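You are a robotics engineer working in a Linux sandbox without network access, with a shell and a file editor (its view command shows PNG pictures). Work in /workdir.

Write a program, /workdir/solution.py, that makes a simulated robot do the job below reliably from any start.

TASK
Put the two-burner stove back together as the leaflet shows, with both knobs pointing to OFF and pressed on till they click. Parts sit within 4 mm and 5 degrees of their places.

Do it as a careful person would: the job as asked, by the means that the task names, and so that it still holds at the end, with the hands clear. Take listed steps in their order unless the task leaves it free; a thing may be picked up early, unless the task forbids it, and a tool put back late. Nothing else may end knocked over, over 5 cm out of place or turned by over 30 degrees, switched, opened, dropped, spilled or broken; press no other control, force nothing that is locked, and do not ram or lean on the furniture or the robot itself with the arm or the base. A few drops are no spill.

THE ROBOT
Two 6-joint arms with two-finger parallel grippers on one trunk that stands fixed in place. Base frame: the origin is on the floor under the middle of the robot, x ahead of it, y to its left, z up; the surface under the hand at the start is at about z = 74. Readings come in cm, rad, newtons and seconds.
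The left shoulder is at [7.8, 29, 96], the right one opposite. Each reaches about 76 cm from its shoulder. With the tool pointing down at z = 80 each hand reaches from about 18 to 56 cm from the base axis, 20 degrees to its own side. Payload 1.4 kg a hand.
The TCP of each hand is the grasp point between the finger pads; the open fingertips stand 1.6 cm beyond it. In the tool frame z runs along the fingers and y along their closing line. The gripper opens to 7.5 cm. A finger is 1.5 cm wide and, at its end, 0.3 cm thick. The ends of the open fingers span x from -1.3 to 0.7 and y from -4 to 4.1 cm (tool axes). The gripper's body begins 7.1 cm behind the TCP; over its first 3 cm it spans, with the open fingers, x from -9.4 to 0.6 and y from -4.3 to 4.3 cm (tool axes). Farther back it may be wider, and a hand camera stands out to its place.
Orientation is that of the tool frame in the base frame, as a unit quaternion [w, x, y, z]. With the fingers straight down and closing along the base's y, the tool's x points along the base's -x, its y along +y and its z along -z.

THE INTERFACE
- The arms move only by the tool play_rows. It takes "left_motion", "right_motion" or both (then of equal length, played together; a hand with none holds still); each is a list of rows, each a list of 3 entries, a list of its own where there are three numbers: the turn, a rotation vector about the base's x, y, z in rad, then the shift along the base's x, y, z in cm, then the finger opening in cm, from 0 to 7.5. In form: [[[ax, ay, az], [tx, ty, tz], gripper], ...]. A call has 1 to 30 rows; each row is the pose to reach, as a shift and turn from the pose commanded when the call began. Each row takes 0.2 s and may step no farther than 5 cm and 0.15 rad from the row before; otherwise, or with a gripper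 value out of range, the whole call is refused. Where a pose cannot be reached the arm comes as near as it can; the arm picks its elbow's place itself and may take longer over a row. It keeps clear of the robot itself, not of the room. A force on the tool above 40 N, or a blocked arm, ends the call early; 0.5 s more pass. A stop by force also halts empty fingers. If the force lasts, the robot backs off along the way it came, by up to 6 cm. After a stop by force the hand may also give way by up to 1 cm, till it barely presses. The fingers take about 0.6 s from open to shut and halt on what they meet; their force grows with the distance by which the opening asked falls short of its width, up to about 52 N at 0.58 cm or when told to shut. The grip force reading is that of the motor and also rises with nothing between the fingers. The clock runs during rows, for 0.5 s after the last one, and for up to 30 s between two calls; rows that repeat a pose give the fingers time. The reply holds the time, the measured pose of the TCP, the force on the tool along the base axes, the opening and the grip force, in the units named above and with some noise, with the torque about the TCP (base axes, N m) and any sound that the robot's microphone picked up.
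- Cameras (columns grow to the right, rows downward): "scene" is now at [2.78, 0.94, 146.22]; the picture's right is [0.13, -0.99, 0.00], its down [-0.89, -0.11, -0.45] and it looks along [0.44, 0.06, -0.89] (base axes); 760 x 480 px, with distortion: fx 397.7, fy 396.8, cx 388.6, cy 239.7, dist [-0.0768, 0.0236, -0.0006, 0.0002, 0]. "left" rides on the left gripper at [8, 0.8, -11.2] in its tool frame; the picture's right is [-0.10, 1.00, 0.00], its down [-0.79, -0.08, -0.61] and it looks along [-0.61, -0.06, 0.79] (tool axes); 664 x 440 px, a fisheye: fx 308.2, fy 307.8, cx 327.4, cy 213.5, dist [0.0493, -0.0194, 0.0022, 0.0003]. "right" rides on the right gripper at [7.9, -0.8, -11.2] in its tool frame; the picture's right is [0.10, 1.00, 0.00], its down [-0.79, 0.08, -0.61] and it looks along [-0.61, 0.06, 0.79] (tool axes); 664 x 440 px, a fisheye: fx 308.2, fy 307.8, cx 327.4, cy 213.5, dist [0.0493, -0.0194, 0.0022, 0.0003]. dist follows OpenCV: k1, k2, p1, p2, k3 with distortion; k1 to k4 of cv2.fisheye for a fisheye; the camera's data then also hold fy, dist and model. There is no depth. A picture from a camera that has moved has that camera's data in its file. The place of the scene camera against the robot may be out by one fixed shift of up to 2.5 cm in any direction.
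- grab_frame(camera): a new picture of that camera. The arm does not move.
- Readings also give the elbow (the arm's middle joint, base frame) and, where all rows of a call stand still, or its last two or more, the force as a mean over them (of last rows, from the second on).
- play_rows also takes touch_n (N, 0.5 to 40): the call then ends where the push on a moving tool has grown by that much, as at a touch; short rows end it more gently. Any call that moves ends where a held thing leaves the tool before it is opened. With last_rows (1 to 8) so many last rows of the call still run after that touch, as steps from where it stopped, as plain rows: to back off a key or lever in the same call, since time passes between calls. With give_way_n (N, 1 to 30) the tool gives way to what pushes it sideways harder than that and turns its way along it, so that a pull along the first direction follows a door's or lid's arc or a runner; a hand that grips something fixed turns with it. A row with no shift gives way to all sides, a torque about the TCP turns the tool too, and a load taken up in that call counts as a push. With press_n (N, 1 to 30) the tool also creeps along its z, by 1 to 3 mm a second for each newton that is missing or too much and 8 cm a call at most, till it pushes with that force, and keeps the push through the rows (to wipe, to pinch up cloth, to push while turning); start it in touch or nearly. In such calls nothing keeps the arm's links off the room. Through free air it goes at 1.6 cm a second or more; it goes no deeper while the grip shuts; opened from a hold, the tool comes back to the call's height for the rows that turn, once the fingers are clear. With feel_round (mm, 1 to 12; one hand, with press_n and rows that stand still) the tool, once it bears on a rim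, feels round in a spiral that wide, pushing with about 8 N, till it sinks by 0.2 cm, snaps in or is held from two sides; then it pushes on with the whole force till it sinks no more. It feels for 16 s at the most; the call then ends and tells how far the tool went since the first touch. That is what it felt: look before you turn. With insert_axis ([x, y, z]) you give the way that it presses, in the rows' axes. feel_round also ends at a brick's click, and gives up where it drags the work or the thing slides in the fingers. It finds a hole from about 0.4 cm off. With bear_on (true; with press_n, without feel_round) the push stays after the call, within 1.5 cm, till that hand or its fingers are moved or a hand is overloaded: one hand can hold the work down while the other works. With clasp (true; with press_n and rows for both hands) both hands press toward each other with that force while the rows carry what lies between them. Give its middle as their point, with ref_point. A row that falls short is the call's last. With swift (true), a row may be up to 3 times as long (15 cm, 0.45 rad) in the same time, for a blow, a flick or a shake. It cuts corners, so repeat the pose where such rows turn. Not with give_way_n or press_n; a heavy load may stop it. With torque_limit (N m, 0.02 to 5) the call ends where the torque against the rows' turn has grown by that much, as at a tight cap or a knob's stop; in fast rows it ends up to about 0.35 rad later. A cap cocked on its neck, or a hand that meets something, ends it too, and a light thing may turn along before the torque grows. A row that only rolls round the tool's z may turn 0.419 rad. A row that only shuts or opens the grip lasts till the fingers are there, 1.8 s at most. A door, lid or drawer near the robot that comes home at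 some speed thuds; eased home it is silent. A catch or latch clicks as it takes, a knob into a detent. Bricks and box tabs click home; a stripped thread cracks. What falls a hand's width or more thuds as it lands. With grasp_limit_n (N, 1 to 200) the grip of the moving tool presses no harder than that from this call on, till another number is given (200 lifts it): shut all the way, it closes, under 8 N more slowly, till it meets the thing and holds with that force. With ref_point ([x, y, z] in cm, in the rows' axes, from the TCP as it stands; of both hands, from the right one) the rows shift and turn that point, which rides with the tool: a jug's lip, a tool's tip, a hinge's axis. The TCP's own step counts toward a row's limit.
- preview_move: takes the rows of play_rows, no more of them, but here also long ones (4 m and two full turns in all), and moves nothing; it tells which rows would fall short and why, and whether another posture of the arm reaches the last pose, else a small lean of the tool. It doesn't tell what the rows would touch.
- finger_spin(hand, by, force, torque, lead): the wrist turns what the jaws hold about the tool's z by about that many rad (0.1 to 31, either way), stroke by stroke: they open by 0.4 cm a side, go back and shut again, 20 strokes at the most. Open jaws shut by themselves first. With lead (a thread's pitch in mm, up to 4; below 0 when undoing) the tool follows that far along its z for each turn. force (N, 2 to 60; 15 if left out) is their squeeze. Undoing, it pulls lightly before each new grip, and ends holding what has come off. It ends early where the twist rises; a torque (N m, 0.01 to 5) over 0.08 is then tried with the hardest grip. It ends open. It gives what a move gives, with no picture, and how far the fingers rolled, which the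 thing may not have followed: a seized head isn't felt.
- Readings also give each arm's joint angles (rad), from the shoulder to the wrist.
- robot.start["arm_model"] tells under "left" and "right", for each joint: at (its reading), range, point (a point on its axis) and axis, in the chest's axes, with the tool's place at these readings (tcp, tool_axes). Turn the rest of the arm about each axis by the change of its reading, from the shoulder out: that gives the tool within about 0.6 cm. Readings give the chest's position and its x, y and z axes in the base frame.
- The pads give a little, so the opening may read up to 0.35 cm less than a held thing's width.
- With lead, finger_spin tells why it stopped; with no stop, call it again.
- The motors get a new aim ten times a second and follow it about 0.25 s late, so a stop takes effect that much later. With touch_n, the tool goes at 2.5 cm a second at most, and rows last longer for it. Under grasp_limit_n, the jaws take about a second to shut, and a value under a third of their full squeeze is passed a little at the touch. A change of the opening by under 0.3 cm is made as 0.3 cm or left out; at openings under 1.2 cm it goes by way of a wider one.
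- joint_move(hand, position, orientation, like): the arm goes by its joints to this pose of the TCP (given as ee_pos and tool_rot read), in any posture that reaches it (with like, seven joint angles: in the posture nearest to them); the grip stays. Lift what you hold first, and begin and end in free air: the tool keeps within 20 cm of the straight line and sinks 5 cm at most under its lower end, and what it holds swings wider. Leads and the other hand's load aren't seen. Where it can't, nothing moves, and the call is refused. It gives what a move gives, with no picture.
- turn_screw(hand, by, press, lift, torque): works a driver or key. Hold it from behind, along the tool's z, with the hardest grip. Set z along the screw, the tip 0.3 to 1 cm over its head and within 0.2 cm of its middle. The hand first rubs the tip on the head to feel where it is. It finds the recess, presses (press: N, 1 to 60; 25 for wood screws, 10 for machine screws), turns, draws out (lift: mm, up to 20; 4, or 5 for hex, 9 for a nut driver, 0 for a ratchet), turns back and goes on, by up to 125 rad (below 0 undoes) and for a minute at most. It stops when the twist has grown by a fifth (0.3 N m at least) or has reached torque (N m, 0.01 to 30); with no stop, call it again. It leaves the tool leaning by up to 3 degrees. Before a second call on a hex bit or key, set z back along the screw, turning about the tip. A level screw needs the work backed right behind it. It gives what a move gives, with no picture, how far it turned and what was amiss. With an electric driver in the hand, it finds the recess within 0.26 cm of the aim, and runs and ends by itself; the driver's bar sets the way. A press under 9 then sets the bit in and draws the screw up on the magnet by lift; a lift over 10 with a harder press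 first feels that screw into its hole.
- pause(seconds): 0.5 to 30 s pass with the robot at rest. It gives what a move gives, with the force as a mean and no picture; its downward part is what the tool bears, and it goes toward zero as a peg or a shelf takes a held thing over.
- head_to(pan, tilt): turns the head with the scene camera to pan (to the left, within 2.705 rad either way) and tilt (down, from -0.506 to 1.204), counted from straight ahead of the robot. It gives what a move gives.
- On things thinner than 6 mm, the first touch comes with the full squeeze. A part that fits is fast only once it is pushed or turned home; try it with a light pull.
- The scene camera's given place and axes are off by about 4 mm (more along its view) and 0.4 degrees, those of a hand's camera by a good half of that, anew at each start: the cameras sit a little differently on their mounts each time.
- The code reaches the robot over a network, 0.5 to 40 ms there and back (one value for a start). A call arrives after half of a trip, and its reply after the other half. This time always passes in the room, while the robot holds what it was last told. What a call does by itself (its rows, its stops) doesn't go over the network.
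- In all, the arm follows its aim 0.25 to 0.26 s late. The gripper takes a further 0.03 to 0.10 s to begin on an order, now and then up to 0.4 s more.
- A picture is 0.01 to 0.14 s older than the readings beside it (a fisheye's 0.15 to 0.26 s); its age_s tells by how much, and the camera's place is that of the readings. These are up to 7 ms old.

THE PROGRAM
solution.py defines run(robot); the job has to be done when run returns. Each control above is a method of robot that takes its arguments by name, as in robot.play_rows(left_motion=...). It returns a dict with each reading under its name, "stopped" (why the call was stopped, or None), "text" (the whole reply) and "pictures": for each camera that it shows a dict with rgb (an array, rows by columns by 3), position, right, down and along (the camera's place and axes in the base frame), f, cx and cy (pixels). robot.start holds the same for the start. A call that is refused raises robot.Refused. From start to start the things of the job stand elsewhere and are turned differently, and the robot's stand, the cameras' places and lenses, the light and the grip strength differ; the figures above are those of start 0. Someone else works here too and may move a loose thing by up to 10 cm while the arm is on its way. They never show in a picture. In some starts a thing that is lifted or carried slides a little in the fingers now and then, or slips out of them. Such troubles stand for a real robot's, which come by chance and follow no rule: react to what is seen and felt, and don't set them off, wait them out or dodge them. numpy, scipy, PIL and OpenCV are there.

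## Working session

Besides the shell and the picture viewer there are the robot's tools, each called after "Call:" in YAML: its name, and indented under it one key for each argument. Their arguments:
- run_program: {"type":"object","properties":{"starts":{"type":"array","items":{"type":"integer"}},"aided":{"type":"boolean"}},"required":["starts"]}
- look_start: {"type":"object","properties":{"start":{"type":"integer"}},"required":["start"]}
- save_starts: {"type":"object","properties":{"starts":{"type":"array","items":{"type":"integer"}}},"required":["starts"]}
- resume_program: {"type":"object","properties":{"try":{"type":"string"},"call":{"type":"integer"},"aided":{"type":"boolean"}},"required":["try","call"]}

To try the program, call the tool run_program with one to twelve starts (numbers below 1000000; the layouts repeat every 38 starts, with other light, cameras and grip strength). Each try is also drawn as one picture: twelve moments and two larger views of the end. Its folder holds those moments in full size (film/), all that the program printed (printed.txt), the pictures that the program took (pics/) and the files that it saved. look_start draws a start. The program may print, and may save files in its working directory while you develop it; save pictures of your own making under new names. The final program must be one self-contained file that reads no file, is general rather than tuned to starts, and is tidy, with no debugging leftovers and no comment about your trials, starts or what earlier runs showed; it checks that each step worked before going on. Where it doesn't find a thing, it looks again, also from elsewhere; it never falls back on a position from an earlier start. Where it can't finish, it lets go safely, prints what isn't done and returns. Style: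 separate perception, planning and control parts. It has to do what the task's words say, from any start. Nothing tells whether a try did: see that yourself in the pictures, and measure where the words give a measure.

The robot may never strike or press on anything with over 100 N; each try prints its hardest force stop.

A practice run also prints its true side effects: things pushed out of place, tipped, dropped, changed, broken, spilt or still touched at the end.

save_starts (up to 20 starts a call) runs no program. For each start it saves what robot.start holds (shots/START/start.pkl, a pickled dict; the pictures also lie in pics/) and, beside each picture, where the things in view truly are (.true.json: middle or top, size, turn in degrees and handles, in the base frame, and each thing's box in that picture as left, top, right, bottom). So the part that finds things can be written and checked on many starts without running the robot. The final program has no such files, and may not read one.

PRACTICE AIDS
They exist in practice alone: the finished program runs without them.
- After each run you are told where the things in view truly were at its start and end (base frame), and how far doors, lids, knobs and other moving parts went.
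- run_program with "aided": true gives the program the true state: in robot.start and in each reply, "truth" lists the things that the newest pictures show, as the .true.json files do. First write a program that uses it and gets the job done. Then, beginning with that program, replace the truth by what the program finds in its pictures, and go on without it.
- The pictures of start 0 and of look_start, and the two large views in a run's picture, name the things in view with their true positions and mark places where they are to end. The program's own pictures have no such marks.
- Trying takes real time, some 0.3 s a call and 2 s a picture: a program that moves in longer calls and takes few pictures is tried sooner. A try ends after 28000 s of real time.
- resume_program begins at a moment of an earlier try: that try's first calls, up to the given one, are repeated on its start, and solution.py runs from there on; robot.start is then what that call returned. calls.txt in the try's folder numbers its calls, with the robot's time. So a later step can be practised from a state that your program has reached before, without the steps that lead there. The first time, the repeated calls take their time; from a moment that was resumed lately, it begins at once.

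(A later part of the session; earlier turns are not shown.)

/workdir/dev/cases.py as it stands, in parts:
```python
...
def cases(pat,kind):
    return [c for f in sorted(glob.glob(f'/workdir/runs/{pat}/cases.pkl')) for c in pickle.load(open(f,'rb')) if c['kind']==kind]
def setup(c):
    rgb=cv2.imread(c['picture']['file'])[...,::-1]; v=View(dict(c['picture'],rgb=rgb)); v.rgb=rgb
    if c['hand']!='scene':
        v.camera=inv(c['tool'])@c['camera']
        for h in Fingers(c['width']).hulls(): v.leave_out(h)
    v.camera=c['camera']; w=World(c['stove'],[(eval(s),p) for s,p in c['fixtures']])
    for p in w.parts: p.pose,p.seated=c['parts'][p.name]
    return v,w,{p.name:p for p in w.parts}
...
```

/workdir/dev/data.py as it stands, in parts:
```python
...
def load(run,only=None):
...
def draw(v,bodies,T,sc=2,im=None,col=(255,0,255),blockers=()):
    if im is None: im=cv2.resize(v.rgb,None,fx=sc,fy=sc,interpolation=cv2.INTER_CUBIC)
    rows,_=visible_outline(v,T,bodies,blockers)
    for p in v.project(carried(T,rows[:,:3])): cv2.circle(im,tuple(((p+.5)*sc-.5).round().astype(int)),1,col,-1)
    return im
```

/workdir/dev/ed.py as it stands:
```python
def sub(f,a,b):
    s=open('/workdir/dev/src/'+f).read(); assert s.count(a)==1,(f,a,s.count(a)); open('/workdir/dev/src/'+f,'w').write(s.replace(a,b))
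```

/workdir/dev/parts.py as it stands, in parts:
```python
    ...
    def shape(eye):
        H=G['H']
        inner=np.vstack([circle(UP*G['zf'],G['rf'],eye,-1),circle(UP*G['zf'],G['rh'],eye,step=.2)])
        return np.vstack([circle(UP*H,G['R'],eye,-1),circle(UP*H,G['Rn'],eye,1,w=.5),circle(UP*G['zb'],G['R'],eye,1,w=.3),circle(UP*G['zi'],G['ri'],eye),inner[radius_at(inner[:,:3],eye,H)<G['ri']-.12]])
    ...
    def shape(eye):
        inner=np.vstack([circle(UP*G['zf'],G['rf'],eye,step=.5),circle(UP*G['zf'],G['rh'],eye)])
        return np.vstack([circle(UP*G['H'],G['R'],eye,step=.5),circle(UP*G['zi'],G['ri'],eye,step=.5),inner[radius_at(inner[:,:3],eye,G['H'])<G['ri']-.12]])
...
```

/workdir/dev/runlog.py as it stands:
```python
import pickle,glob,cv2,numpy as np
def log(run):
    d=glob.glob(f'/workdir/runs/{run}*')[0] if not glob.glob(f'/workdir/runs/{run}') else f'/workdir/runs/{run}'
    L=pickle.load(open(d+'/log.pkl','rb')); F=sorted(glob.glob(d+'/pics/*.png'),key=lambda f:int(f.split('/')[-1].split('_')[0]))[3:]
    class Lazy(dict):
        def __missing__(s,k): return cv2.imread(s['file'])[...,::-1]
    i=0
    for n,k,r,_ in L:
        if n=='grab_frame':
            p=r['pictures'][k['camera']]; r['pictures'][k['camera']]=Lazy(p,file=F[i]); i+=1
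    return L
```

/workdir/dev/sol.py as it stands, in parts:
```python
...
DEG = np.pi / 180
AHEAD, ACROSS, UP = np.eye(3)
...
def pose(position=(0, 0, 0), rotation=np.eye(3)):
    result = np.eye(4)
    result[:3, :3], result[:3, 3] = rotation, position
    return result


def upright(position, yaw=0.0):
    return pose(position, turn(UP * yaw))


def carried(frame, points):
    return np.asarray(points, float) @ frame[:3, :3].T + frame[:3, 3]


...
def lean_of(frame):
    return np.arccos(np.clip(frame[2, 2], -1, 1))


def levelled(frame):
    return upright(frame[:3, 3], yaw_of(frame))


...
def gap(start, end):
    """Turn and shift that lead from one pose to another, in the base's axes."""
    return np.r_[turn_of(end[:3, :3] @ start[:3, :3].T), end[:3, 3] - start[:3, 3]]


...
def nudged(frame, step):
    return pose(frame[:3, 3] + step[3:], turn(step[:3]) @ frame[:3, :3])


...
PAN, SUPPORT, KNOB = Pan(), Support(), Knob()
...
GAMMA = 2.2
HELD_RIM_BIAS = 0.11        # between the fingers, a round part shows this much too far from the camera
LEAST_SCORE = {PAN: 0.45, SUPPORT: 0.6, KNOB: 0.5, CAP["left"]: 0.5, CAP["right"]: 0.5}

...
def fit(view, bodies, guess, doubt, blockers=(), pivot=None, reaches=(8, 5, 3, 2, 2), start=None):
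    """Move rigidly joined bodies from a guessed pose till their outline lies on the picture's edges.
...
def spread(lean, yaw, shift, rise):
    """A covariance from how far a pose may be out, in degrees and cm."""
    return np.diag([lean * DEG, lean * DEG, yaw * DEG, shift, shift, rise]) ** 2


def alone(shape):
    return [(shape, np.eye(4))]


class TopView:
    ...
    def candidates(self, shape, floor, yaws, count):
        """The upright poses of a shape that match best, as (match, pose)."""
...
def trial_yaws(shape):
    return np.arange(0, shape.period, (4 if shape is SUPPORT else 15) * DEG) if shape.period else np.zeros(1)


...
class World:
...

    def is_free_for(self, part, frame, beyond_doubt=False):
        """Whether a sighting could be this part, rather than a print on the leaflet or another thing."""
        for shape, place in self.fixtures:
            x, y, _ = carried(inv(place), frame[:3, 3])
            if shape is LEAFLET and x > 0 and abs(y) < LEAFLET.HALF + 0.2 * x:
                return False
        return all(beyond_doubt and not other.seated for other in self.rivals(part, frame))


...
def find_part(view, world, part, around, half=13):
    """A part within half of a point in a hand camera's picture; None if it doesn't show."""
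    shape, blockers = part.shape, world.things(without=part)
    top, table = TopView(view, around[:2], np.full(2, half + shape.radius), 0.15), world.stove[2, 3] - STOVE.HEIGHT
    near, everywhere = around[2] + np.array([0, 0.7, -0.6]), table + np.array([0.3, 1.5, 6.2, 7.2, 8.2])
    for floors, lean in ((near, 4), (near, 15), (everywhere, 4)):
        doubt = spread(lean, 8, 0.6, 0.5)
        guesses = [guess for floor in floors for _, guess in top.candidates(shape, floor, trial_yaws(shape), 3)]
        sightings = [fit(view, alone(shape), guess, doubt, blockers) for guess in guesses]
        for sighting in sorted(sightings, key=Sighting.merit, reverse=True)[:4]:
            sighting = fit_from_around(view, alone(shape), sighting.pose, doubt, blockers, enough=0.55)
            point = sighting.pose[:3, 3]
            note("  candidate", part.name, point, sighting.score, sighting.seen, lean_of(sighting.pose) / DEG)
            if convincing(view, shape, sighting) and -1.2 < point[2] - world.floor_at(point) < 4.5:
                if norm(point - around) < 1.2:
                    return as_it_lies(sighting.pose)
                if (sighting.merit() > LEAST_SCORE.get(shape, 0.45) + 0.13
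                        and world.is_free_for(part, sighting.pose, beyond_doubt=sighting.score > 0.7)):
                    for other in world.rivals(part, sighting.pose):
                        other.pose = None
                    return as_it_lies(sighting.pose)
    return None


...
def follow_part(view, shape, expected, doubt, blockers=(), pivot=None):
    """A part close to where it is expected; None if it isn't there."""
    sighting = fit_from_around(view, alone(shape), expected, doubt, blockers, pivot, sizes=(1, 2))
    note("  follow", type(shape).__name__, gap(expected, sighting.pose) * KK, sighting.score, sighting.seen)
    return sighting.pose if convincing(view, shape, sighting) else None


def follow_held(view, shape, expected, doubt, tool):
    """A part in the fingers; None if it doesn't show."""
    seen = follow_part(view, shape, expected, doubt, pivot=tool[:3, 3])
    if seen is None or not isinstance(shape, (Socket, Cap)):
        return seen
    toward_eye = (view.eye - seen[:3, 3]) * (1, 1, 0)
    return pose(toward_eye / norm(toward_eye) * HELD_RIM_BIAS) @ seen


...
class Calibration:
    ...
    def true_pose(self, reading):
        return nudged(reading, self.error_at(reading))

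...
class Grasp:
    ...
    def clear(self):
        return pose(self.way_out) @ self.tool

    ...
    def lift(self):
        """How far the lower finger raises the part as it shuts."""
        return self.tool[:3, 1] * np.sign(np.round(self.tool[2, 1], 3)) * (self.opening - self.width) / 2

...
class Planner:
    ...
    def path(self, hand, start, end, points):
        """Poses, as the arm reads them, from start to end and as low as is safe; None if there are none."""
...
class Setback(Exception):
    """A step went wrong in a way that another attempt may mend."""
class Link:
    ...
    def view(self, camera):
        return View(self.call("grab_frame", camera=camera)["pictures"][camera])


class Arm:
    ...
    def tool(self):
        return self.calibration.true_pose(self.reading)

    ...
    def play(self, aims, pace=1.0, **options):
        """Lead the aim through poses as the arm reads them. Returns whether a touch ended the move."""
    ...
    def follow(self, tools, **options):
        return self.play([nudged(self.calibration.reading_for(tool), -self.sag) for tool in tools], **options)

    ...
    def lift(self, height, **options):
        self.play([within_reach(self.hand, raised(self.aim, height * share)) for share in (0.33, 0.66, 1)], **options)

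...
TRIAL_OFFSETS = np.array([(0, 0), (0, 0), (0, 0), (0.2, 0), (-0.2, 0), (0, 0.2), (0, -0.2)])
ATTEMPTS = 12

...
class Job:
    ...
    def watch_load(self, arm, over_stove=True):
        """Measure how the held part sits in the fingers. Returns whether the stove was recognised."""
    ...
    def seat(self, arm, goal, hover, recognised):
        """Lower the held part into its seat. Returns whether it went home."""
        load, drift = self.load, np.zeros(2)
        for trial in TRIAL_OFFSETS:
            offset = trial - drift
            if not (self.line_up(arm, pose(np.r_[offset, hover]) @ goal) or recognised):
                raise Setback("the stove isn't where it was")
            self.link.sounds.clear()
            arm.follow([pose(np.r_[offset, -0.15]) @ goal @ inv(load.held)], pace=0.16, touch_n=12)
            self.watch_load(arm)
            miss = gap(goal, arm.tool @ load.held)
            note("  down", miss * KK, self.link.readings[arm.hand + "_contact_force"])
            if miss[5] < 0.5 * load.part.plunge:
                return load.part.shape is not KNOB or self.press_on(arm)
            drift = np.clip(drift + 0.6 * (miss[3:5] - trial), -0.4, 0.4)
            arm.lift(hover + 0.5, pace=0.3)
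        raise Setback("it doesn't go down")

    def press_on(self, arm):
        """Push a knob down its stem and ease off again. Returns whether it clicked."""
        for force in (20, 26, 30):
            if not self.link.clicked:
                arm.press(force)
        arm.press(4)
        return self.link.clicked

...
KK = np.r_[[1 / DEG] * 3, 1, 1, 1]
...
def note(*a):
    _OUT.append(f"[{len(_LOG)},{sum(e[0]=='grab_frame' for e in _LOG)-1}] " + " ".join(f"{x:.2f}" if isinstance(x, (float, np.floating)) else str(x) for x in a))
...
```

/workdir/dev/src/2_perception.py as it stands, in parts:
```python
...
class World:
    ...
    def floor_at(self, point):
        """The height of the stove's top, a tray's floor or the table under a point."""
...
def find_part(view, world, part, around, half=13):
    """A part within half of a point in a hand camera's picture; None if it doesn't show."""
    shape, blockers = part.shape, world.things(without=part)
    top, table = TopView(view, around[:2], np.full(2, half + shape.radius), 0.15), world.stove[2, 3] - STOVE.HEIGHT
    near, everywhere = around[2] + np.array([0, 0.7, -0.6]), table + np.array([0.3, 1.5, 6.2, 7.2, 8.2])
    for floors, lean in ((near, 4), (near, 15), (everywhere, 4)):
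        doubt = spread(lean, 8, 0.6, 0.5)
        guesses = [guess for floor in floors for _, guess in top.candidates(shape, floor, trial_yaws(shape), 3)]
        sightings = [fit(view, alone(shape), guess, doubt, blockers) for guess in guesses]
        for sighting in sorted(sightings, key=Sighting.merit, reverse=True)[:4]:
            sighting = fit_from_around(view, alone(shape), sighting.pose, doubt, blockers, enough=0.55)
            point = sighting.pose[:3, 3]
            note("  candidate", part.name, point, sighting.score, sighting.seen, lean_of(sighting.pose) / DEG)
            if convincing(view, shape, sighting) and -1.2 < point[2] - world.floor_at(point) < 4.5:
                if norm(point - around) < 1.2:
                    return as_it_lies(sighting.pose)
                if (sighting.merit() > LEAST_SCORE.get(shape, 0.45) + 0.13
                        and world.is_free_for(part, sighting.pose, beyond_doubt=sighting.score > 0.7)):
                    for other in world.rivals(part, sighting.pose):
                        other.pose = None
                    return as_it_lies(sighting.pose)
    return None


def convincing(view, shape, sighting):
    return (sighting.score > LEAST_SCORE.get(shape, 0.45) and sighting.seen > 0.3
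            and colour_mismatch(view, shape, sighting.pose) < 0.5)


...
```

View /tmp/a.png

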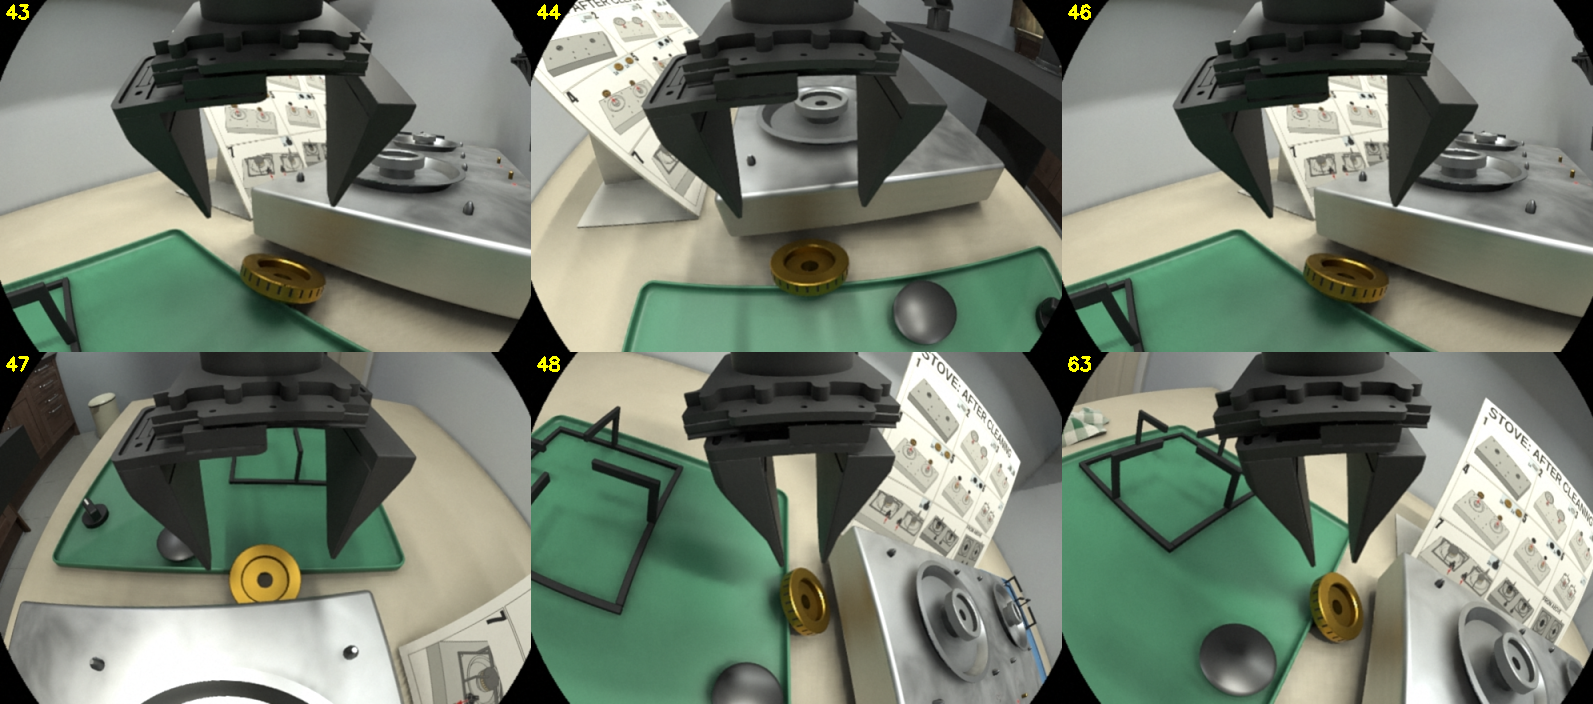

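```bash
cd /workdir/dev && cat replay.py cases.py build.sh; ls ../shots | tr '\n' ' '; cp -r src src_v6
```

```text
"""replay.py run... : re-run a try's own program on its logged replies and save the perception cases."""
import sys,glob,pickle,types,os,numpy as np
from runlog import log
def replay(run):
    d=f'/workdir/runs/{run}'; L=log(run); m=types.ModuleType('m'); sys.modules['m']=m
    exec(compile(open(d+'/solution.py').read(),'old','exec'),m.__dict__)
    key={m.STOVE:'STOVE',m.TRAY:'TRAY',m.LEAFLET:'LEAFLET',m.PAN:'PAN',m.SUPPORT:'SUPPORT',m.KNOB:'KNOB'}
    for n in ('CUP','RING','CAP'):
        for s in m.SIDE: key[getattr(m,n)[s]]=f"{n}['{s}']"
    class R:
        i=0; pic=-1; last=None; Refused=RuntimeError
        start=pickle.load(open(d+'/start.pkl' if os.path.exists(d+'/start.pkl') else f"/workdir/shots/{run.split('start')[1]}/start.pkl",'rb'))
        def __getattr__(s,n):
            def f(**k):
                if R.i>=min(len(L),int(os.environ.get("UPTO",9999))) or L[R.i][0]!=n: raise KeyboardInterrupt(f'diverged at {R.i}')
                r=L[R.i][2]; R.i+=1
                if n=='grab_frame': R.pic+=1; R.picture=dict(r['pictures'][k['camera']]); R.cam=k['camera']; R.truth=r.get('truth')
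                else: R.last=r
                return r
            return f
    job=m.Job(R()); C=[]
    def grab(kind,view,**k):
        w=job.world
        C.append(dict(kind=kind,run=run,pic=R.pic,picture=R.picture,camera=view.camera.copy(),hand=R.cam,truth=R.truth,reading=job.arms[R.cam].reading if R.cam!='scene' else None,
            tool=job.arms[R.cam].tool if R.cam!='scene' else None,doubt=job.arms[R.cam].doubt if R.cam!='scene' else None,width=R.last.get(R.cam+'_gripper_width'),stove=w.stove.copy(),fixtures=[(key[s],p) for s,p in w.fixtures],
            parts={p.name:(None if p.pose is None else p.pose.copy(),p.seated) for p in w.parts},**k))
    fp,fo,su=m.find_part,m.follow_part,m.survey
    def find_part(view,world,part,*a,**k):
        grab('find',view,name=part.name,args=a); r=fp(view,world,part,*a,**k); C[-1]['result']=r; return r
    def follow_part(view,shape,expected,doubt,blockers=(),pivot=None):
        grab('follow',view,shape=key[shape],expected=expected,prior=doubt,blockers=[(key[s],p) for s,p in blockers],pivot=pivot); r=fo(view,shape,expected,doubt,blockers,pivot); C[-1]['result']=r; return r
    def survey(view,world,wanted):
        grab('survey',view,names=[p.name for p in wanted]); return su(view,world,wanted)
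    m.find_part,m.follow_part,m.survey=find_part,follow_part,survey
    co=m.Arm.correct
    def correct(arm,view,correction,left):
        cam=correction@view.camera; true=correction@arm.tool
        s=m.fit(view,m.alone(m.STOVE),np.linalg.inv(correction)@job.world.stove,m.spread(2,2,1,1),[(p.shape,np.linalg.inv(correction)@p.pose) for p in job.world.parts if p.pose is not None],arm.tool[:3,3],(2,2))
        if s.score: C.append(dict(kind='cal',run=run,pic=R.pic,hand=arm.hand,reading=arm.reading,true=job.world.stove@np.linalg.inv(s.pose)@arm.tool,cov=s.covariance,score=s.score,width=arm.width,model=arm.tool,joints=R.last[arm.hand+'_joint angles']))
        co(arm,view,correction,left)
    m.Arm.correct=correct
    try: job.run()
    except (KeyboardInterrupt,Exception) as e: print(run,R.i,len(L),repr(e)[:80])
    pickle.dump(C,open(d+'/cases.pkl','wb'))
if __name__=='__main__':
    for r in sys.argv[1:]: replay(r)
import pickle,glob,cv2
from data import *
def cases(pat,kind):
    return [c for f in sorted(glob.glob(f'/workdir/runs/{pat}/cases.pkl')) for c in pickle.load(open(f,'rb')) if c['kind']==kind]
def setup(c):
    rgb=cv2.imread(c['picture']['file'])[...,::-1]; v=View(dict(c['picture'],rgb=rgb)); v.rgb=rgb
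    if c['hand']!='scene':
        v.camera=inv(c['tool'])@c['camera']
        for h in Fingers(c['width']).hulls(): v.leave_out(h)
    v.camera=c['camera']; w=World(c['stove'],[(eval(s),p) for s,p in c['fixtures']])
    for p in w.parts: p.pose,p.seated=c['parts'][p.name]
    return v,w,{p.name:p for p in w.parts}
def true_pose(c,shape,near):
    """truth of the nearest thing of this shape, moved into the program's frame by the stove"""
    s0=pickle.load(open(f"/workdir/runs/{c['run']}/log.pkl",'rb')) if False else None
    if c['run'] not in _ST: _ST[c['run']]=next(t for n,k,r,_ in log(c['run']) for t in r.get('truth') or [] if t['name']=='two-burner stove')
    st=tpose(_ST[c['run']]); off=c['stove'][:3,3]-st[:3,3]
    o=[(np.array(t['centre'])-UP*shape.height/2+off,t) for t in c['truth'] or [] if NAMES.get(t['name']) is shape]
    return min(o,key=lambda a:norm(a[0]-near)) if o else (np.full(3,np.nan),{})
_ST={}
#!/bin/bash
# build.sh [extra dev files] : sources + dev tail (+ extras) -> solution.py and dev/sol.py
cd /workdir/dev; cat src/[0-9]_*.py tail.py > sol.py; cat sol.py "$@" > ../solution.py; python -c "import sys; sys.path.insert(0,'/workdir'); import solution"
0 1 10 11 12 13 14 15 16 17 18 19 2 20 21 22 23 24 25 3 38 39 4 40 41 42 43 44 45 46 47 48 49 5 50 51 52 54 55 56 57 58 6 7 8 9 
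```

Call:
save_starts:
  starts: [94,45,101]

```text
shots/94: start.pkl, pics/000_scene.true.json, pics/000_right.true.json, pics/000_left.true.json
shots/45: start.pkl, pics/000_scene.true.json, pics/000_right.true.json, pics/000_left.true.json
shots/101: start.pkl, pics/000_scene.true.json, pics/000_right.true.json, pics/000_left.true.json
```

```bash
cd /workdir/dev && (UPTO=265 timeout 560 python replay.py 024_start94 & UPTO=345 timeout 560 python replay.py 024_start45; wait); ls -la ../runs/024_start94/cases.pkl ../runs/024_start45/cases.pkl; cat data.py
```

```text
024_start94 265 552 KeyboardInterrupt('diverged at 265')
024_start45 342 343 Unfinished("the small burner cup can't be brought to its place")
-rw-r--r-- 1 agent agent 499736 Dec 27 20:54 ../runs/024_start45/cases.pkl
-rw-r--r-- 1 agent agent 385321 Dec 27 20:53 ../runs/024_start94/cases.pkl
import pickle,glob,numpy as np,cv2
from sol import *
NAMES={'drip pan':PAN,'large burner cup':CUP['left'],'small burner cup':CUP['right'],'large flame ring':RING['left'],'small flame ring':RING['right'],'large burner cap':CAP['left'],'small burner cap':CAP['right'],'pan support':SUPPORT,'stove knob':KNOB}
def rpose(r,h):
    q=r[h+'_tool_rot']; return pose(r[h+'_ee_pos'],Rotation.from_quat([q[1],q[2],q[3],q[0]]).as_matrix())
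from runlog import log
def load(run,only=None):
    L=log(run); out=[]; last=None
    for name,k,r,cmd in L:
        if 'left_ee_pos' in r: last=r
        if name=='grab_frame':
            if only is not None and len(out) not in only: out.append(None); continue
            v=View(r['pictures'][k['camera']]); v.rgb=r['pictures'][k['camera']]['rgb']; v.cam=k['camera']; v.read=last; v.truth=r.get('truth')
            if v.cam!='scene': v.tool=rpose(last,v.cam); v.g=last[v.cam+'_gripper_width']
            out.append(v)
    return out
def tpose(t):
    if t['name']=='two-burner stove':
        T=upright(np.r_[t['centre'][:2],80.2],(t['yaw']+90)*DEG); return T@pose((-.9,0,0))
    return upright(np.r_[t['centre'][:2],t.get('foot_top_z',[t['centre'][2]-t.get('size',[0,0,0])[2]/2])[0]],(t.get('yaw',0)+90)*DEG)
def draw(v,bodies,T,sc=2,im=None,col=(255,0,255),blockers=()):
    if im is None: im=cv2.resize(v.rgb,None,fx=sc,fy=sc,interpolation=cv2.INTER_CUBIC)
    rows,_=visible_outline(v,T,bodies,blockers)
    for p in v.project(carried(T,rows[:,:3])): cv2.circle(im,tuple(((p+.5)*sc-.5).round().astype(int)),1,col,-1)
    return im
```

```bash
cd /workdir/dev && cat > /tmp/e1.py <<'E'
from ed import sub
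P='src/2_perception.py'
sub(P,'''HELD_RIM_BIAS = 0.11        # between the fingers, a round part shows this much too far from the camera
''','''HELD_RIM_BIAS = 0.13        # seen from above between the fingers, a socket shows this much too far off
''')
sub(P,'''    seen = follow_part(view, shape, expected, doubt, pivot=tool[:3, 3])
    if seen is None or not isinstance(shape, (Socket, Cap)):
        return seen
    toward_eye = (view.eye - seen[:3, 3]) * (1, 1, 0)
    return pose(toward_eye / norm(toward_eye) * HELD_RIM_BIAS) @ seen
''','''    sight = (expected[:3, 3] - view.eye) / norm(expected[:3, 3] - view.eye)
    bias = pose(np.r_[sight[:2] / norm(sight[:2]), 0] * -sight[2] * HELD_RIM_BIAS * isinstance(shape, Socket))
    seen = follow_part(view, shape, bias @ expected, doubt, pivot=tool[:3, 3])
    return None if seen is None else inv(bias) @ seen
''')
sub(P,'''    for floors, lean in ((near, 4), (near, 15), (everywhere, 4)):
        doubt = spread(lean, 8, 0.6, 0.5)
        guesses = [guess for floor in floors for _, guess in top.candidates(shape, floor, trial_yaws(shape), 3)]
        sightings = [fit(view, alone(shape), guess, doubt, blockers) for guess in guesses]
''','''    last = upright(around) if part.pose is None else part.pose
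    leaning = [last] + [nudged(levelled(last), np.r_[axis * 20 * DEG, 0.5 * UP]) for axis in (AHEAD, -AHEAD, ACROSS, -ACROSS)]
    for floors, lean, starts in ((near, 4, []), (near, 15, leaning), (everywhere, 4, [])):
        doubt = spread(lean, 8, 0.6, 0.5)
        guesses = [guess for floor in floors for _, guess in top.candidates(shape, floor, trial_yaws(shape), 3)]
        sightings = [fit(view, alone(shape), guess, doubt, blockers) for guess in guesses]
        sightings += [fit(view, alone(shape), start, doubt, blockers, reaches=(16, 12, 8, 5, 3, 2, 2)) for start in starts]
''')
sub(P,'''                        and world.is_free_for(part, sighting.pose, beyond_doubt=sighting.score > 0.7)):
''','''                        and world.is_free_for(part, sighting.pose, beyond_doubt=sighting.score > 0.7)
                        and not world.has_seated_along(view.eye, carried(sighting.pose, UP * shape.height))):
''')
sub(P,'''    def is_free_for(self,''','''    def has_seated_along(self, eye, point):
        """Whether the line of sight to a point passes through the middle of a seated part's top."""
        sight = (point - eye) / norm(point - eye)
        return any(norm(np.cross(carried(part.pose, UP * part.shape.height) - eye, sight)) < 0.6
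                   for part in self.parts if part.seated and isinstance(part.shape, (Socket, Cap)))

    def is_free_for(self,''')
T='src/6_task.py'
sub(T,"ATTEMPTS = 12","ATTEMPTS = 20")
sub(T,'''            self.link.sounds.clear()
            arm.follow([pose(np.r_[offset, -0.15]) @ goal @ inv(load.held)], pace=0.16, touch_n=12)
            self.watch_load(arm)
            miss = gap(goal, arm.tool @ load.held)
            note("  down", miss * KK, self.link.readings[arm.hand + "_contact_force"])
            if miss[5] < 0.5 * load.part.plunge:
                return load.part.shape is not KNOB or self.press_on(arm)
            drift = np.clip(drift + 0.6 * (miss[3:5] - trial), -0.4, 0.4)
            arm.lift(hover + 0.5, pace=0.3)
        raise Setback("it doesn't go down")
''','''            self.link.sounds.clear()
            arm.follow([pose(np.r_[offset, -0.15]) @ goal @ inv(load.held)], pace=0.16, touch_n=12)
            miss = self.way_left(arm, goal)
            if 0.5 * plunge <= miss[2] < 0.9 * plunge and norm(miss[:2] - offset) < 0.45:     # caught on its way in
                arm.play([pose(np.r_[miss[:2] - offset, -miss[2] - 0.15]) @ arm.aim], pace=0.16, touch_n=12)
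                miss = self.way_left(arm, goal)
            if miss[2] < 0.5 * plunge:
                return load.part.shape is not KNOB or self.press_on(arm)
            drift = np.clip(drift + 0.6 * (miss[:2] - trial), -0.4, 0.4)
            arm.lift(hover + 0.5, pace=0.3)
        raise Setback("it doesn't go down")

    def way_left(self, arm, goal):
        """Where the held part shows, as a shift from its goal."""
        self.watch_load(arm)
        note("  down", gap(goal, arm.tool @ self.load.held) * KK, self.link.readings[arm.hand + "_contact_force"])
        return gap(goal, arm.tool @ self.load.held)[3:]
''')
sub(T,'''        load, drift = self.load, np.zeros(2)
''','''        load, plunge, drift = self.load, self.load.part.plunge, np.zeros(2)
''')
E
python /tmp/e1.py 2>&1 || PYTHONPATH=. python /tmp/e1.py; ./build.sh
cat > findtest.py <<'E'
import sys,time
from cases import *
import sol
sol.note=lambda *a:None
for c in cases(sys.argv[1],'find'):
    if len(sys.argv)>2 and c['pic']<int(sys.argv[2]): continue
    v,w,P=setup(c); p=P[c['name']]; t=time.time()
    r=find_part(v,w,p,*c['args']); tp,tt=true_pose(c,p.shape,c['args'][0])
    f=lambda r:'None' if r is None else f"{r[:3,3]-tp} {lean_of(r)/DEG:.0f}"
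    if (r is None)!=(c['result'] is None) or r is not None and norm(r-c['result'])>0.02 or len(sys.argv)>3: print(c['run'],c['pic'],c['name'],'tilt',tt.get('tilt'),'old',f(c['result']),'new',f(r),f'{time.time()-t:.1f}s',flush=True)
E
(python findtest.py 024_start94 40 v & python findtest.py 024_start45 55 v > /tmp/o45; wait; cat /tmp/o45)
```

```text
Traceback (most recent call last):
  File "/tmp/e1.py", line 1, in <module>
    from ed import sub
ModuleNotFoundError: No module named 'ed'
024_start94 43 large flame ring tilt 24 old [ 0.25  0.2  -0.23] 26 new [ 0.25  0.2  -0.23] 26 4.1s
024_start94 44 large flame ring tilt 24 old None new None 8.0s
024_start94 46 large flame ring tilt 24 old [ 0.25  0.19 -0.19] 26 new [ 0.25  0.19 -0.19] 26 4.4s
024_start94 47 large flame ring tilt 24 old [ 0.1   0.8  -0.65] 16 new [ 0.1   0.8  -0.65] 16 0.5s
024_start94 48 large flame ring tilt 24 old None new None 9.2s
024_start94 50 large flame ring tilt 24 old None new None 9.1s
024_start94 52 large flame ring tilt 24 old None new None 6.8s
024_start94 53 large flame ring tilt 24 old None new None 9.2s
024_start94 54 large flame ring tilt 24 old None new None 5.0s
024_start94 58 large flame ring tilt 24 old None new None 8.9s
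024_start94 59 large flame ring tilt 24 old None new None 6.4s
024_start94 60 large flame ring tilt 24 old None new None 6.4s
024_start94 61 large flame ring tilt 24 old [0.15 0.58 0.1 ] 25 new [0.15 0.58 0.1 ] 25 2.3s
024_start94 62 large flame ring tilt 24 old [ 0.13  0.75 -0.61] 20 new [ 0.13  0.75 -0.61] 20 0.5s
024_start94 63 large flame ring tilt 24 old [ 0.44  0.6  -0.31] 24 new [ 0.44  0.6  -0.31] 24 3.1s
024_start45 57 small burner cup tilt 0 old [ 0.26  0.04 -0.51] 0 new [ 0.26  0.04 -0.51] 0 0.5s
024_start45 59 small burner cup tilt 0 old [ 0.46  0.08 -0.45] 0 new [ 0.46  0.08 -0.45] 0 0.5s
024_start45 63 small burner cup tilt 180 old None new None 6.1s
024_start45 64 small burner cup tilt 180 old None new None 7.9s
024_start45 65 small burner cup tilt 180 old None new None 6.7s
024_start45 69 small burner cup tilt 180 old None new None 6.4s
024_start45 70 small burner cup tilt 180 old None new None 8.4s
024_start45 71 small burner cup tilt 180 old None new None 6.7s
024_start45 72 small burner cup tilt 180 old None new None 8.7s
024_start45 73 small burner cup tilt 180 old None new None 8.6s
024_start45 74 small burner cup tilt 180 old None new None 5.6s
024_start45 75 small burner cup tilt 180 old None new None 6.3s
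024_start45 76 small burner cup tilt 180 old [-13.8  -13.03   7.08] 0 new [-13.8  -13.03   7.08] 0 5.4s
024_start45 77 small burner cup tilt 180 old [-13.59 -12.49   7.  ] 5 new [-13.59 -12.49   7.  ] 5 0.6s
024_start45 78 small burner cup tilt 180 old [-13.7  -12.31   7.11] 0 new [-13.7  -12.31   7.11] 0 0.8s
024_start45 79 small burner cup tilt 180 old [-13.56 -12.3    7.03] 0 new [-13.56 -12.3    7.03] 0 0.8s
024_start45 80 small burner cup tilt 180 old [-13.54 -12.31   7.03] 5 new [-13.54 -12.31   7.03] 5 0.6s
024_start45 81 small burner cup tilt 180 old [-13.55 -12.35   7.02] 5 new [-13.55 -12.35   7.02] 5 0.6s
024_start45 82 small burner cup tilt 180 old [-13.59 -12.35   7.05] 5 new [-13.59 -12.35   7.05] 5 0.6s
024_start45 83 small burner cup tilt 180 old [-13.62 -12.35   7.07] 0 new [-13.62 -12.35   7.07] 0 0.6sTraceback (most recent call last):
  File "/tmp/e1.py", line 3, in <module>
    sub(P,'''HELD_RIM_BIAS = 0.11        # between the fingers, a round part shows this much too far from the camera
    ~~~^^^^^^^^^^^^^^^^^^^^^^^^^^^^^^^^^^^^^^^^^^^^^^^^^^^^^^^^^^^^^^^^^^^^^^^^^^^^^^^^^^^^^^^^^^^^^^^^^^^^^^^^^^^^^
    ''','''HELD_RIM_BIAS = 0.13        # seen from above between the fingers, a socket shows this much too far off
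    ^^^^^^^^^^^^^^^^^^^^^^^^^^^^^^^^^^^^^^^^^^^^^^^^^^^^^^^^^^^^^^^^^^^^^^^^^^^^^^^^^^^^^^^^^^^^^^^^^^^^^^^^^^^^^^
    ''')
    ^^^^
  File "/workdir/dev/ed.py", line 2, in sub
    s=open('/workdir/dev/src/'+f).read(); assert s.count(a)==1,(f,a,s.count(a)); open('/workdir/dev/src/'+f,'w').write(s.replace(a,b))
      ~~~~^^^^^^^^^^^^^^^^^^^^^^^
FileNotFoundError: [Errno 2] No such file or directory: '/workdir/dev/src/src/2_perception.py'
```

```bash
cd /workdir/dev && sed -i "s#'src/#'#" /tmp/e1.py && PYTHONPATH=. python /tmp/e1.py && ./build.sh && (python findtest.py 024_start94 40 v & python findtest.py 024_start45 55 v > /tmp/o45; wait; cat /tmp/o45)
```

```text
024_start94 43 large flame ring tilt 24 old [ 0.25  0.2  -0.23] 26 new [ 0.34  0.02 -0.36] 31 4.0s
024_start94 44 large flame ring tilt 24 old None new [ 0.05  0.16 -0.36] 25 3.7s
024_start94 46 large flame ring tilt 24 old [ 0.25  0.19 -0.19] 26 new [ 0.24  0.21 -0.17] 26 3.5s
024_start94 47 large flame ring tilt 24 old [ 0.1   0.8  -0.65] 16 new [ 0.1   0.8  -0.65] 16 0.5s
024_start94 48 large flame ring tilt 24 old None new [ 0.19  0.53 -0.29] 26 3.9s
024_start94 50 large flame ring tilt 24 old None new None 9.0s
024_start94 52 large flame ring tilt 24 old None new None 7.8s
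024_start94 53 large flame ring tilt 24 old None new None 12.8s
024_start94 54 large flame ring tilt 24 old None new None 7.4s
024_start94 58 large flame ring tilt 24 old None new None 11.7s
024_start94 59 large flame ring tilt 24 old None new None 6.1s
024_start94 60 large flame ring tilt 24 old None new None 8.1s
024_start94 61 large flame ring tilt 24 old [0.15 0.58 0.1 ] 25 new [0.15 0.58 0.1 ] 25 2.6s
024_start94 62 large flame ring tilt 24 old [ 0.13  0.75 -0.61] 20 new [ 0.13  0.75 -0.61] 20 0.5s
024_start94 63 large flame ring tilt 24 old [ 0.44  0.6  -0.31] 24 new [ 0.4   0.61 -0.27] 24 3.9s
024_start45 57 small burner cup tilt 0 old [ 0.26  0.04 -0.51] 0 new [ 0.26  0.04 -0.51] 0 0.5s
024_start45 59 small burner cup tilt 0 old [ 0.46  0.08 -0.45] 0 new [ 0.46  0.08 -0.45] 0 0.5s
024_start45 63 small burner cup tilt 180 old None new [ 3.83 -7.53  1.51] 41 3.0s
024_start45 64 small burner cup tilt 180 old None new None 8.0s
024_start45 65 small burner cup tilt 180 old None new [ 3.99 -7.59  1.77] 43 4.6s
024_start45 69 small burner cup tilt 180 old None new [  7.37 -61.81   1.64] 42 3.0s
024_start45 70 small burner cup tilt 180 old None new None 9.9s
024_start45 71 small burner cup tilt 180 old None new None 7.2s
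024_start45 72 small burner cup tilt 180 old None new None 9.4s
024_start45 73 small burner cup tilt 180 old None new [ 6.56 13.51  1.76] 43 7.1s
024_start45 74 small burner cup tilt 180 old None new None 6.5s
024_start45 75 small burner cup tilt 180 old None new None 8.1s
024_start45 76 small burner cup tilt 180 old [-13.8  -13.03   7.08] 0 new None 8.8s
024_start45 77 small burner cup tilt 180 old [-13.59 -12.49   7.  ] 5 new [-13.59 -12.49   7.  ] 5 0.7s
024_start45 78 small burner cup tilt 180 old [-13.7  -12.31   7.11] 0 new [-13.7  -12.31   7.11] 0 0.7s
024_start45 79 small burner cup tilt 180 old [-13.56 -12.3    7.03] 0 new [-13.56 -12.3    7.03] 0 0.6s
024_start45 80 small burner cup tilt 180 old [-13.54 -12.31   7.03] 5 new [-13.54 -12.31   7.03] 5 0.7s
024_start45 81 small burner cup tilt 180 old [-13.55 -12.35   7.02] 5 new [-13.55 -12.35   7.02] 5 0.9s
024_start45 82 small burner cup tilt 180 old [-13.59 -12.35   7.05] 5 new [-13.59 -12.35   7.05] 5 0.6s
024_start45 83 small burner cup tilt 180 old [-13.62 -12.35   7.07] 0 new [-13.62 -12.35   7.07] 0 0.6s
```

```bash
cd /workdir/dev && cat > /tmp/f2.py <<'E'
import sys,time
sys.path.insert(0,'/workdir/dev')
from cases import *
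import sol
ims=[]
for run,pics in (('024_start45',(63,65,69,73)),('024_start94',(44,48))):
  for c in cases(run,'find'):
    if c['pic'] not in pics: continue
    out=[]; sol.note=lambda *a:out.append(a)
    v,w,P=setup(c); p=P[c['name']]
    r=find_part(v,w,p,*c['args']); s=v.eye-r[:3,3]
    print(c['pic'],out[-1][2:],'facing',r[:3,2]@s/norm(s),c['args'])
    ims.append(draw(v,alone(p.shape),r,1)[::-1,::-1,::-1])
cv2.imwrite('/tmp/a.png',np.vstack([np.hstack(ims[:3]),np.hstack(ims[3:])]))
E
python /tmp/f2.py
```

```text
63 (array([58.97, 28.83, 76.53]), np.float64(0.8905430755703384), np.float64(1.0), np.float64(41.12018048616735)) facing 0.06578876588183702 (array([57.86, 28.91, 75.07]), 20)
65 (array([59.13, 28.76, 76.79]), np.float64(0.628247377963982), np.float64(1.0), np.float64(43.066533980091485)) facing 0.14251239751946937 (array([57.86, 28.91, 75.07]), 20)
69 (array([ 62.51, -25.46,  76.66]), np.float64(0.8837277154111862), np.float64(1.0), np.float64(42.17503786883578)) facing 0.06510095211134521 (array([ 61.84, -25.91,  75.47]), 20)
73 (array([61.7 , 49.86, 76.78]), np.float64(0.8739189730451606), np.float64(1.0), np.float64(42.60488682925372)) facing 0.06629753443128783 (array([60.64, 50.08, 75.47]), 20)
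44 (array([48.43, 24.55, 74.23]), np.float64(0.6734572685618009), np.float64(1.0), np.float64(25.300197022898754)) facing 0.6205987863485602 (array([48.62, 24.59, 74.36]),)
48 (array([48.57, 24.92, 74.3 ]), np.float64(0.7184910228746546), np.float64(1.0), np.float64(25.63896418970912)) facing 0.5312546462873146 (array([48.48, 25.19, 73.94]),)
```

View /tmp/a.png

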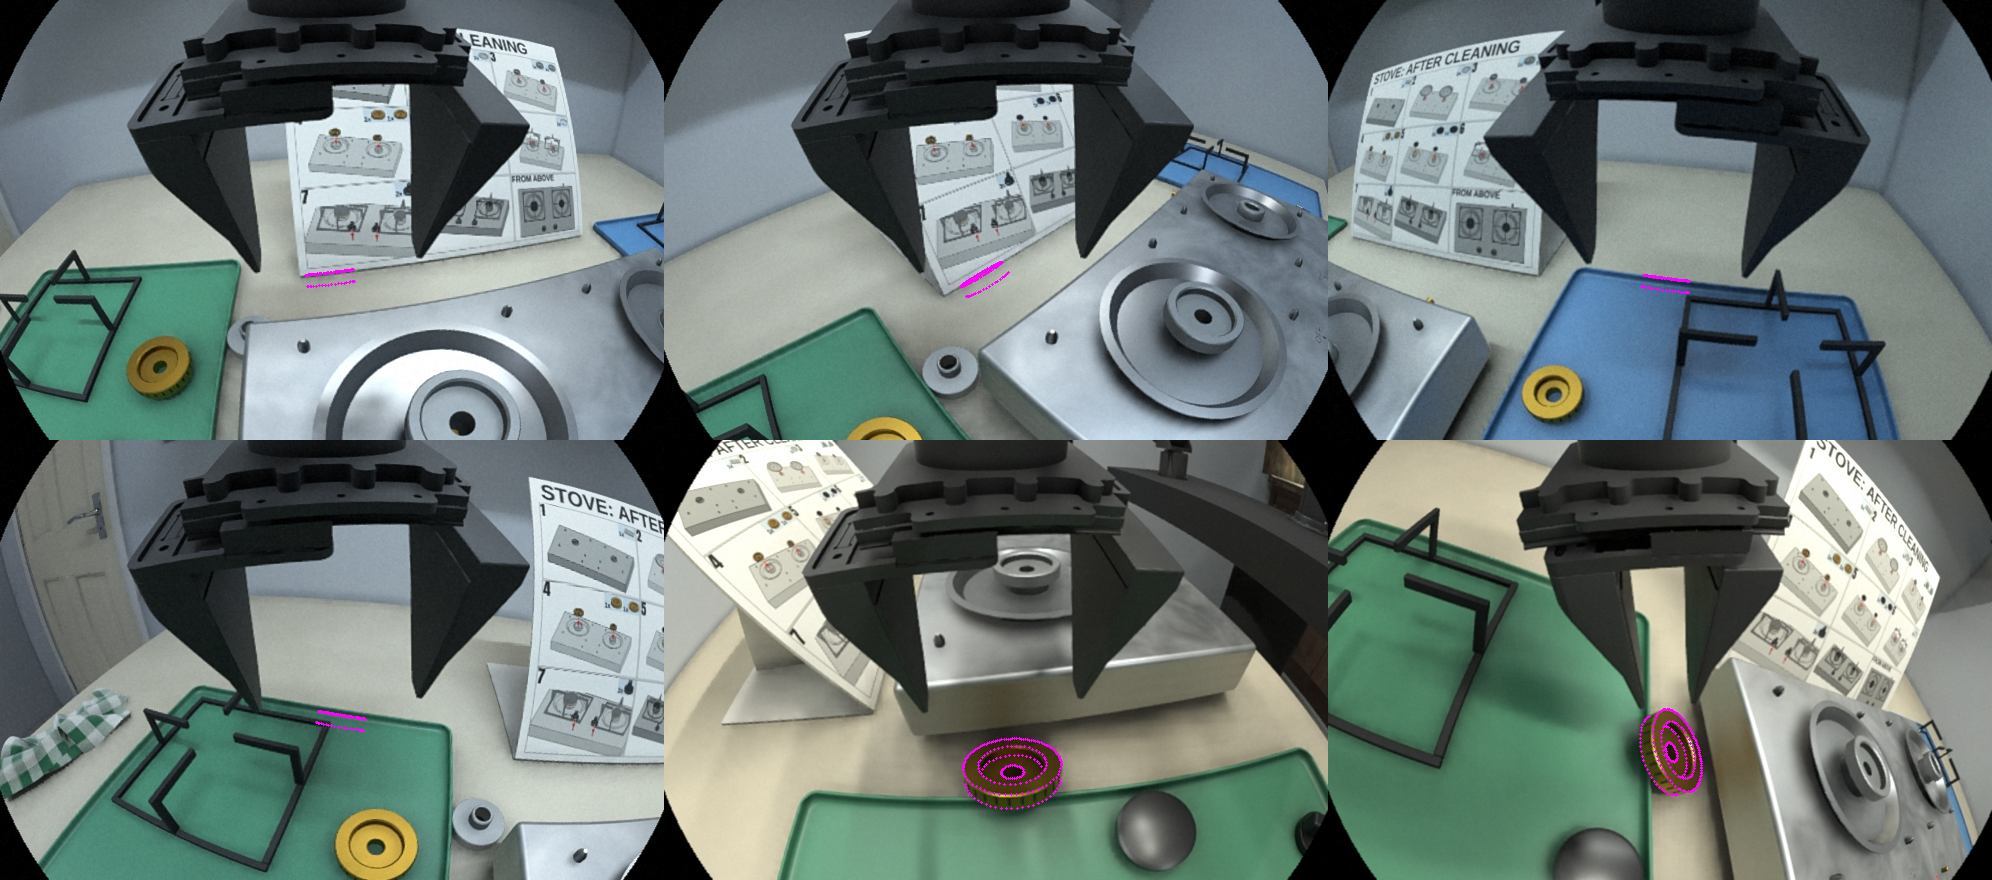

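```bash
cd /workdir/dev && cat > /tmp/e2.py <<'E'
from ed import sub
P='2_perception.py'
sub(P,'''            if convincing(view, shape, sighting) and -1.2 < point[2] - world.floor_at(point) < 4.5:
''','''            edge_on = sighting.pose[:3, 2] @ (view.eye - point) < 0.25 * norm(view.eye - point)
            if convincing(view, shape, sighting) and not edge_on and -1.2 < point[2] - world.floor_at(point) < 4.5:
''')
E
PYTHONPATH=. python /tmp/e2.py && ./build.sh && ( (python findtest.py 024_start45; python findtest.py '019*') > /tmp/o1 2>&1 & (python findtest.py 024_start94;python findtest.py '022*'; python findtest.py '016*') > /tmp/o2 2>&1 ; wait); cat /tmp/o1 /tmp/o2
```

```text
024_start45 76 small burner cup tilt 180 old [-13.8  -13.03   7.08] 0 new None 8.1s
019_start16 35 large burner cup tilt 0 old None new [ 0.43  0.14 -0.82] 0 0.7s
019_start16 38 large burner cup tilt 0 old [ 12.33 -69.81   0.94] 0 new None 8.5s
019_start16 39 large burner cup tilt 0 old [  7.03 -59.34   8.21] 6 new None 10.2s
019_start16 48 large burner cup tilt 0 old None new [ 0.42  0.15 -0.81] 0 0.6s
019_start16 53 large burner cup tilt 0 old None new [ 0.27  0.5  -0.73] 0 0.7s
019_start16 58 large burner cup tilt 0 old None new [ 0.36 -0.36 -0.84] 0 0.6s
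019_start25 24 large burner cup tilt 0 old [-0.04  0.01 -0.29] 0 new [-0.02  0.02 -0.3 ] 0 0.5s
019_start25 28 large burner cup tilt 0 old [ 0.24  0.3  -0.13] 0 new [-0.01 -0.01  0.03] 0 1.1s
024_start94 43 large flame ring tilt 24 old [ 0.25  0.2  -0.23] 26 new [ 0.34  0.02 -0.36] 31 4.7s
024_start94 44 large flame ring tilt 24 old None new [ 0.05  0.16 -0.36] 25 5.0s
024_start94 46 large flame ring tilt 24 old [ 0.25  0.19 -0.19] 26 new [ 0.24  0.21 -0.17] 26 4.2s
024_start94 48 large flame ring tilt 24 old None new [ 0.19  0.53 -0.29] 26 4.5s
024_start94 63 large flame ring tilt 24 old [ 0.44  0.6  -0.31] 24 new [ 0.4   0.61 -0.27] 24 3.2s
022_start41 76 small burner cap tilt 15 old None new [ 0.05 -0.1  -0.33] 15 1.7s
022_start41 82 small burner cap tilt 15 old None new [-0.25  0.01 -0.04] 17 2.9s
022_start41 88 small burner cap tilt 15 old [ 23.92 -83.97   0.09] 0 new None 5.4s
022_start41 97 small burner cap tilt 15 old None new [ 0.28 -0.27 -0.48] 21 2.4s
022_start41 103 small burner cap tilt 15 old None new [-0.29 -0.02 -0.1 ] 16 2.9s
022_start41 120 small burner cap tilt 15 old None new [-0.1   0.6  -0.76] 11 2.0s
022_start41 126 small burner cap tilt 15 old [ 24.   -84.04   0.05] 0 new None 5.8s
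022_start41 135 small burner cap tilt 15 old None new [ 0.03  0.03 -0.27] 15 2.5s
022_start41 141 small burner cap tilt 15 old None new [-0.28 -0.06 -0.12] 16 2.8s
016_start11 29 large burner cup tilt 4 old [ 0.01 -0.23 -0.51] 0 new [ 0.   -0.23 -0.49] 0 0.5s
016_start11 33 large burner cup tilt 0 old [ 4.72  8.42 -0.04] 0 new [ 0.21  0.04 -0.01] 0 0.7s
016_start11 34 large burner cup tilt 0 old [ 0.18  0.   -0.02] 0 new [ 0.18 -0.01 -0.04] 0 0.5s
016_start11 35 large burner cup tilt 0 old [ 0.07 -0.02  0.11] 0 new [ 0.07 -0.02  0.11] 0 0.6s
016_start14 27 large burner cup tilt 0 old [-0.03 -0.   -0.  ] 0 new [-0.03 -0.   -0.  ] 0 0.5s
016_start14 107 right knob tilt 0 old [-0.07 -0.27 -0.33] 0 new None 7.2s
016_start16 23 large burner cup tilt 0 old [ 0.13 -0.12 -0.3 ] 0 new [ 0.05 -0.13 -0.26] 0 0.6s
016_start16 27 large burner cup tilt 0 old [ 0.48  0.29 -0.07] 0 new [0.24 0.09 0.03] 0 0.5s
016_start4 25 large burner cup tilt 0 old [10.79 -4.78  0.58] 0 new None 10.1s
016_start4 31 large burner cup tilt 0 old [ 7.42 -3.5  -0.51] 0 new [ 2.8  -0.9   2.63] 5 7.2s
```

```bash
cd /workdir/dev && cat > /tmp/f3.py <<'E'
import sys,time
sys.path.insert(0,'/workdir/dev')
from cases import *
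import sol
ims=[]
for run,pics in (('016_start14',(107,)),('016_start4',(25,31))):
  for c in cases(run,'find'):
    if c['pic'] not in pics: continue
    out=[]; sol.note=lambda *a:out.append(a)
    v,w,P=setup(c); p=P[c['name']]
    r=find_part(v,w,p,*c['args'])
    print(c['pic'],c['args'],true_pose(c,p.shape,c['args'][0])[0])
    for o in out: print('   ',o[2],np.round(o[3:],2))
    r=c['result'] if r is None else r
    ims.append(draw(v,alone(p.shape),r,1)[::-1,::-1,::-1])
cv2.imwrite('/tmp/a.png',np.hstack(ims[:3]))
E
python /tmp/f3.py
```

```text
107 (array([ 31.88, -25.79,  75.62]),) [ 30.19 -31.82  75.57]
    [ 30.12 -32.09  75.24] [0.88 0.31 1.4 ]
    [ 30.12 -31.73  75.7 ] [0.87 0.31 1.1 ]
    [ 30.13 -31.32  76.25] [0.87 0.3  2.88]
    [ 28.22 -22.31  75.72] [0.18 1.   1.69]
    [ 30.13 -32.16  75.17] [0.88 0.32 3.47]
    [ 30.13 -31.72  75.74] [0.88 0.31 2.31]
    [ 30.13 -31.19  76.41] [0.86 0.29 4.2 ]
    [ 28.48 -22.22  75.6 ] [ 0.23  1.   26.66]
    [ 30.12 -31.81  75.6 ] [0.88 0.31 0.87]
    [ 30.12 -31.01  76.76] [0.38 0.39 0.87]
    [ 39.8  -14.51  81.36] [0.29 0.83 1.89]
    [ 38.18 -14.5   81.3 ] [0.23 0.98 1.7 ]
25 (array([ 76.86, -33.55,  74.19]),) [ 76.29 -33.53  74.52]
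    [ 87.1  -38.32  75.09] [0.5  1.   2.34]
    [ 89.2  -39.23  74.19] [0.43 1.   1.85]
    [ 89.43 -39.07  75.78] [0.46 1.   4.56]
    [ 89.95 -40.16  73.74] [0.42 1.   6.92]
    [ 87.09 -38.32  75.09] [0.5  1.   2.35]
    [ 89.25 -39.25  74.18] [0.43 1.   1.97]
    [ 90.81 -40.32  73.69] [0.47 1.   8.84]
    [ 89.9  -39.02  75.58] [0.49 1.   9.65]
    [ 84.75 -37.04  76.76] [0.52 1.   3.81]
    [ 87.15 -38.35  75.06] [0.5  1.   2.31]
    [ 84.37 -36.85  76.82] [0.51 1.   7.35]
    [ 87.14 -38.35  75.07] [0.5  1.   2.42]
31 (array([ 77.45, -33.58,  74.27]),) [ 76.29 -33.53  74.52]
    [ 83.68 -37.03  74.03] [0.51 0.84 1.68]
    [ 83.17 -36.79  74.35] [0.51 0.84 0.88]
    [ 82.17 -36.24  74.81] [0.48 0.85 4.71]
    [ 84.5  -36.74  74.3 ] [0.39 0.97 9.05]
    [ 82.48 -36.4   74.61] [0.49 0.85 5.54]
    [ 82.24 -36.28  74.76] [0.48 0.85 4.89]
    [ 83.73 -37.04  73.98] [0.5  0.84 2.05]
    [ 84.62 -36.79  74.2 ] [ 0.4   0.98 11.45]
    [ 79.09 -34.44  77.15] [0.68 0.85 5.1 ]
```

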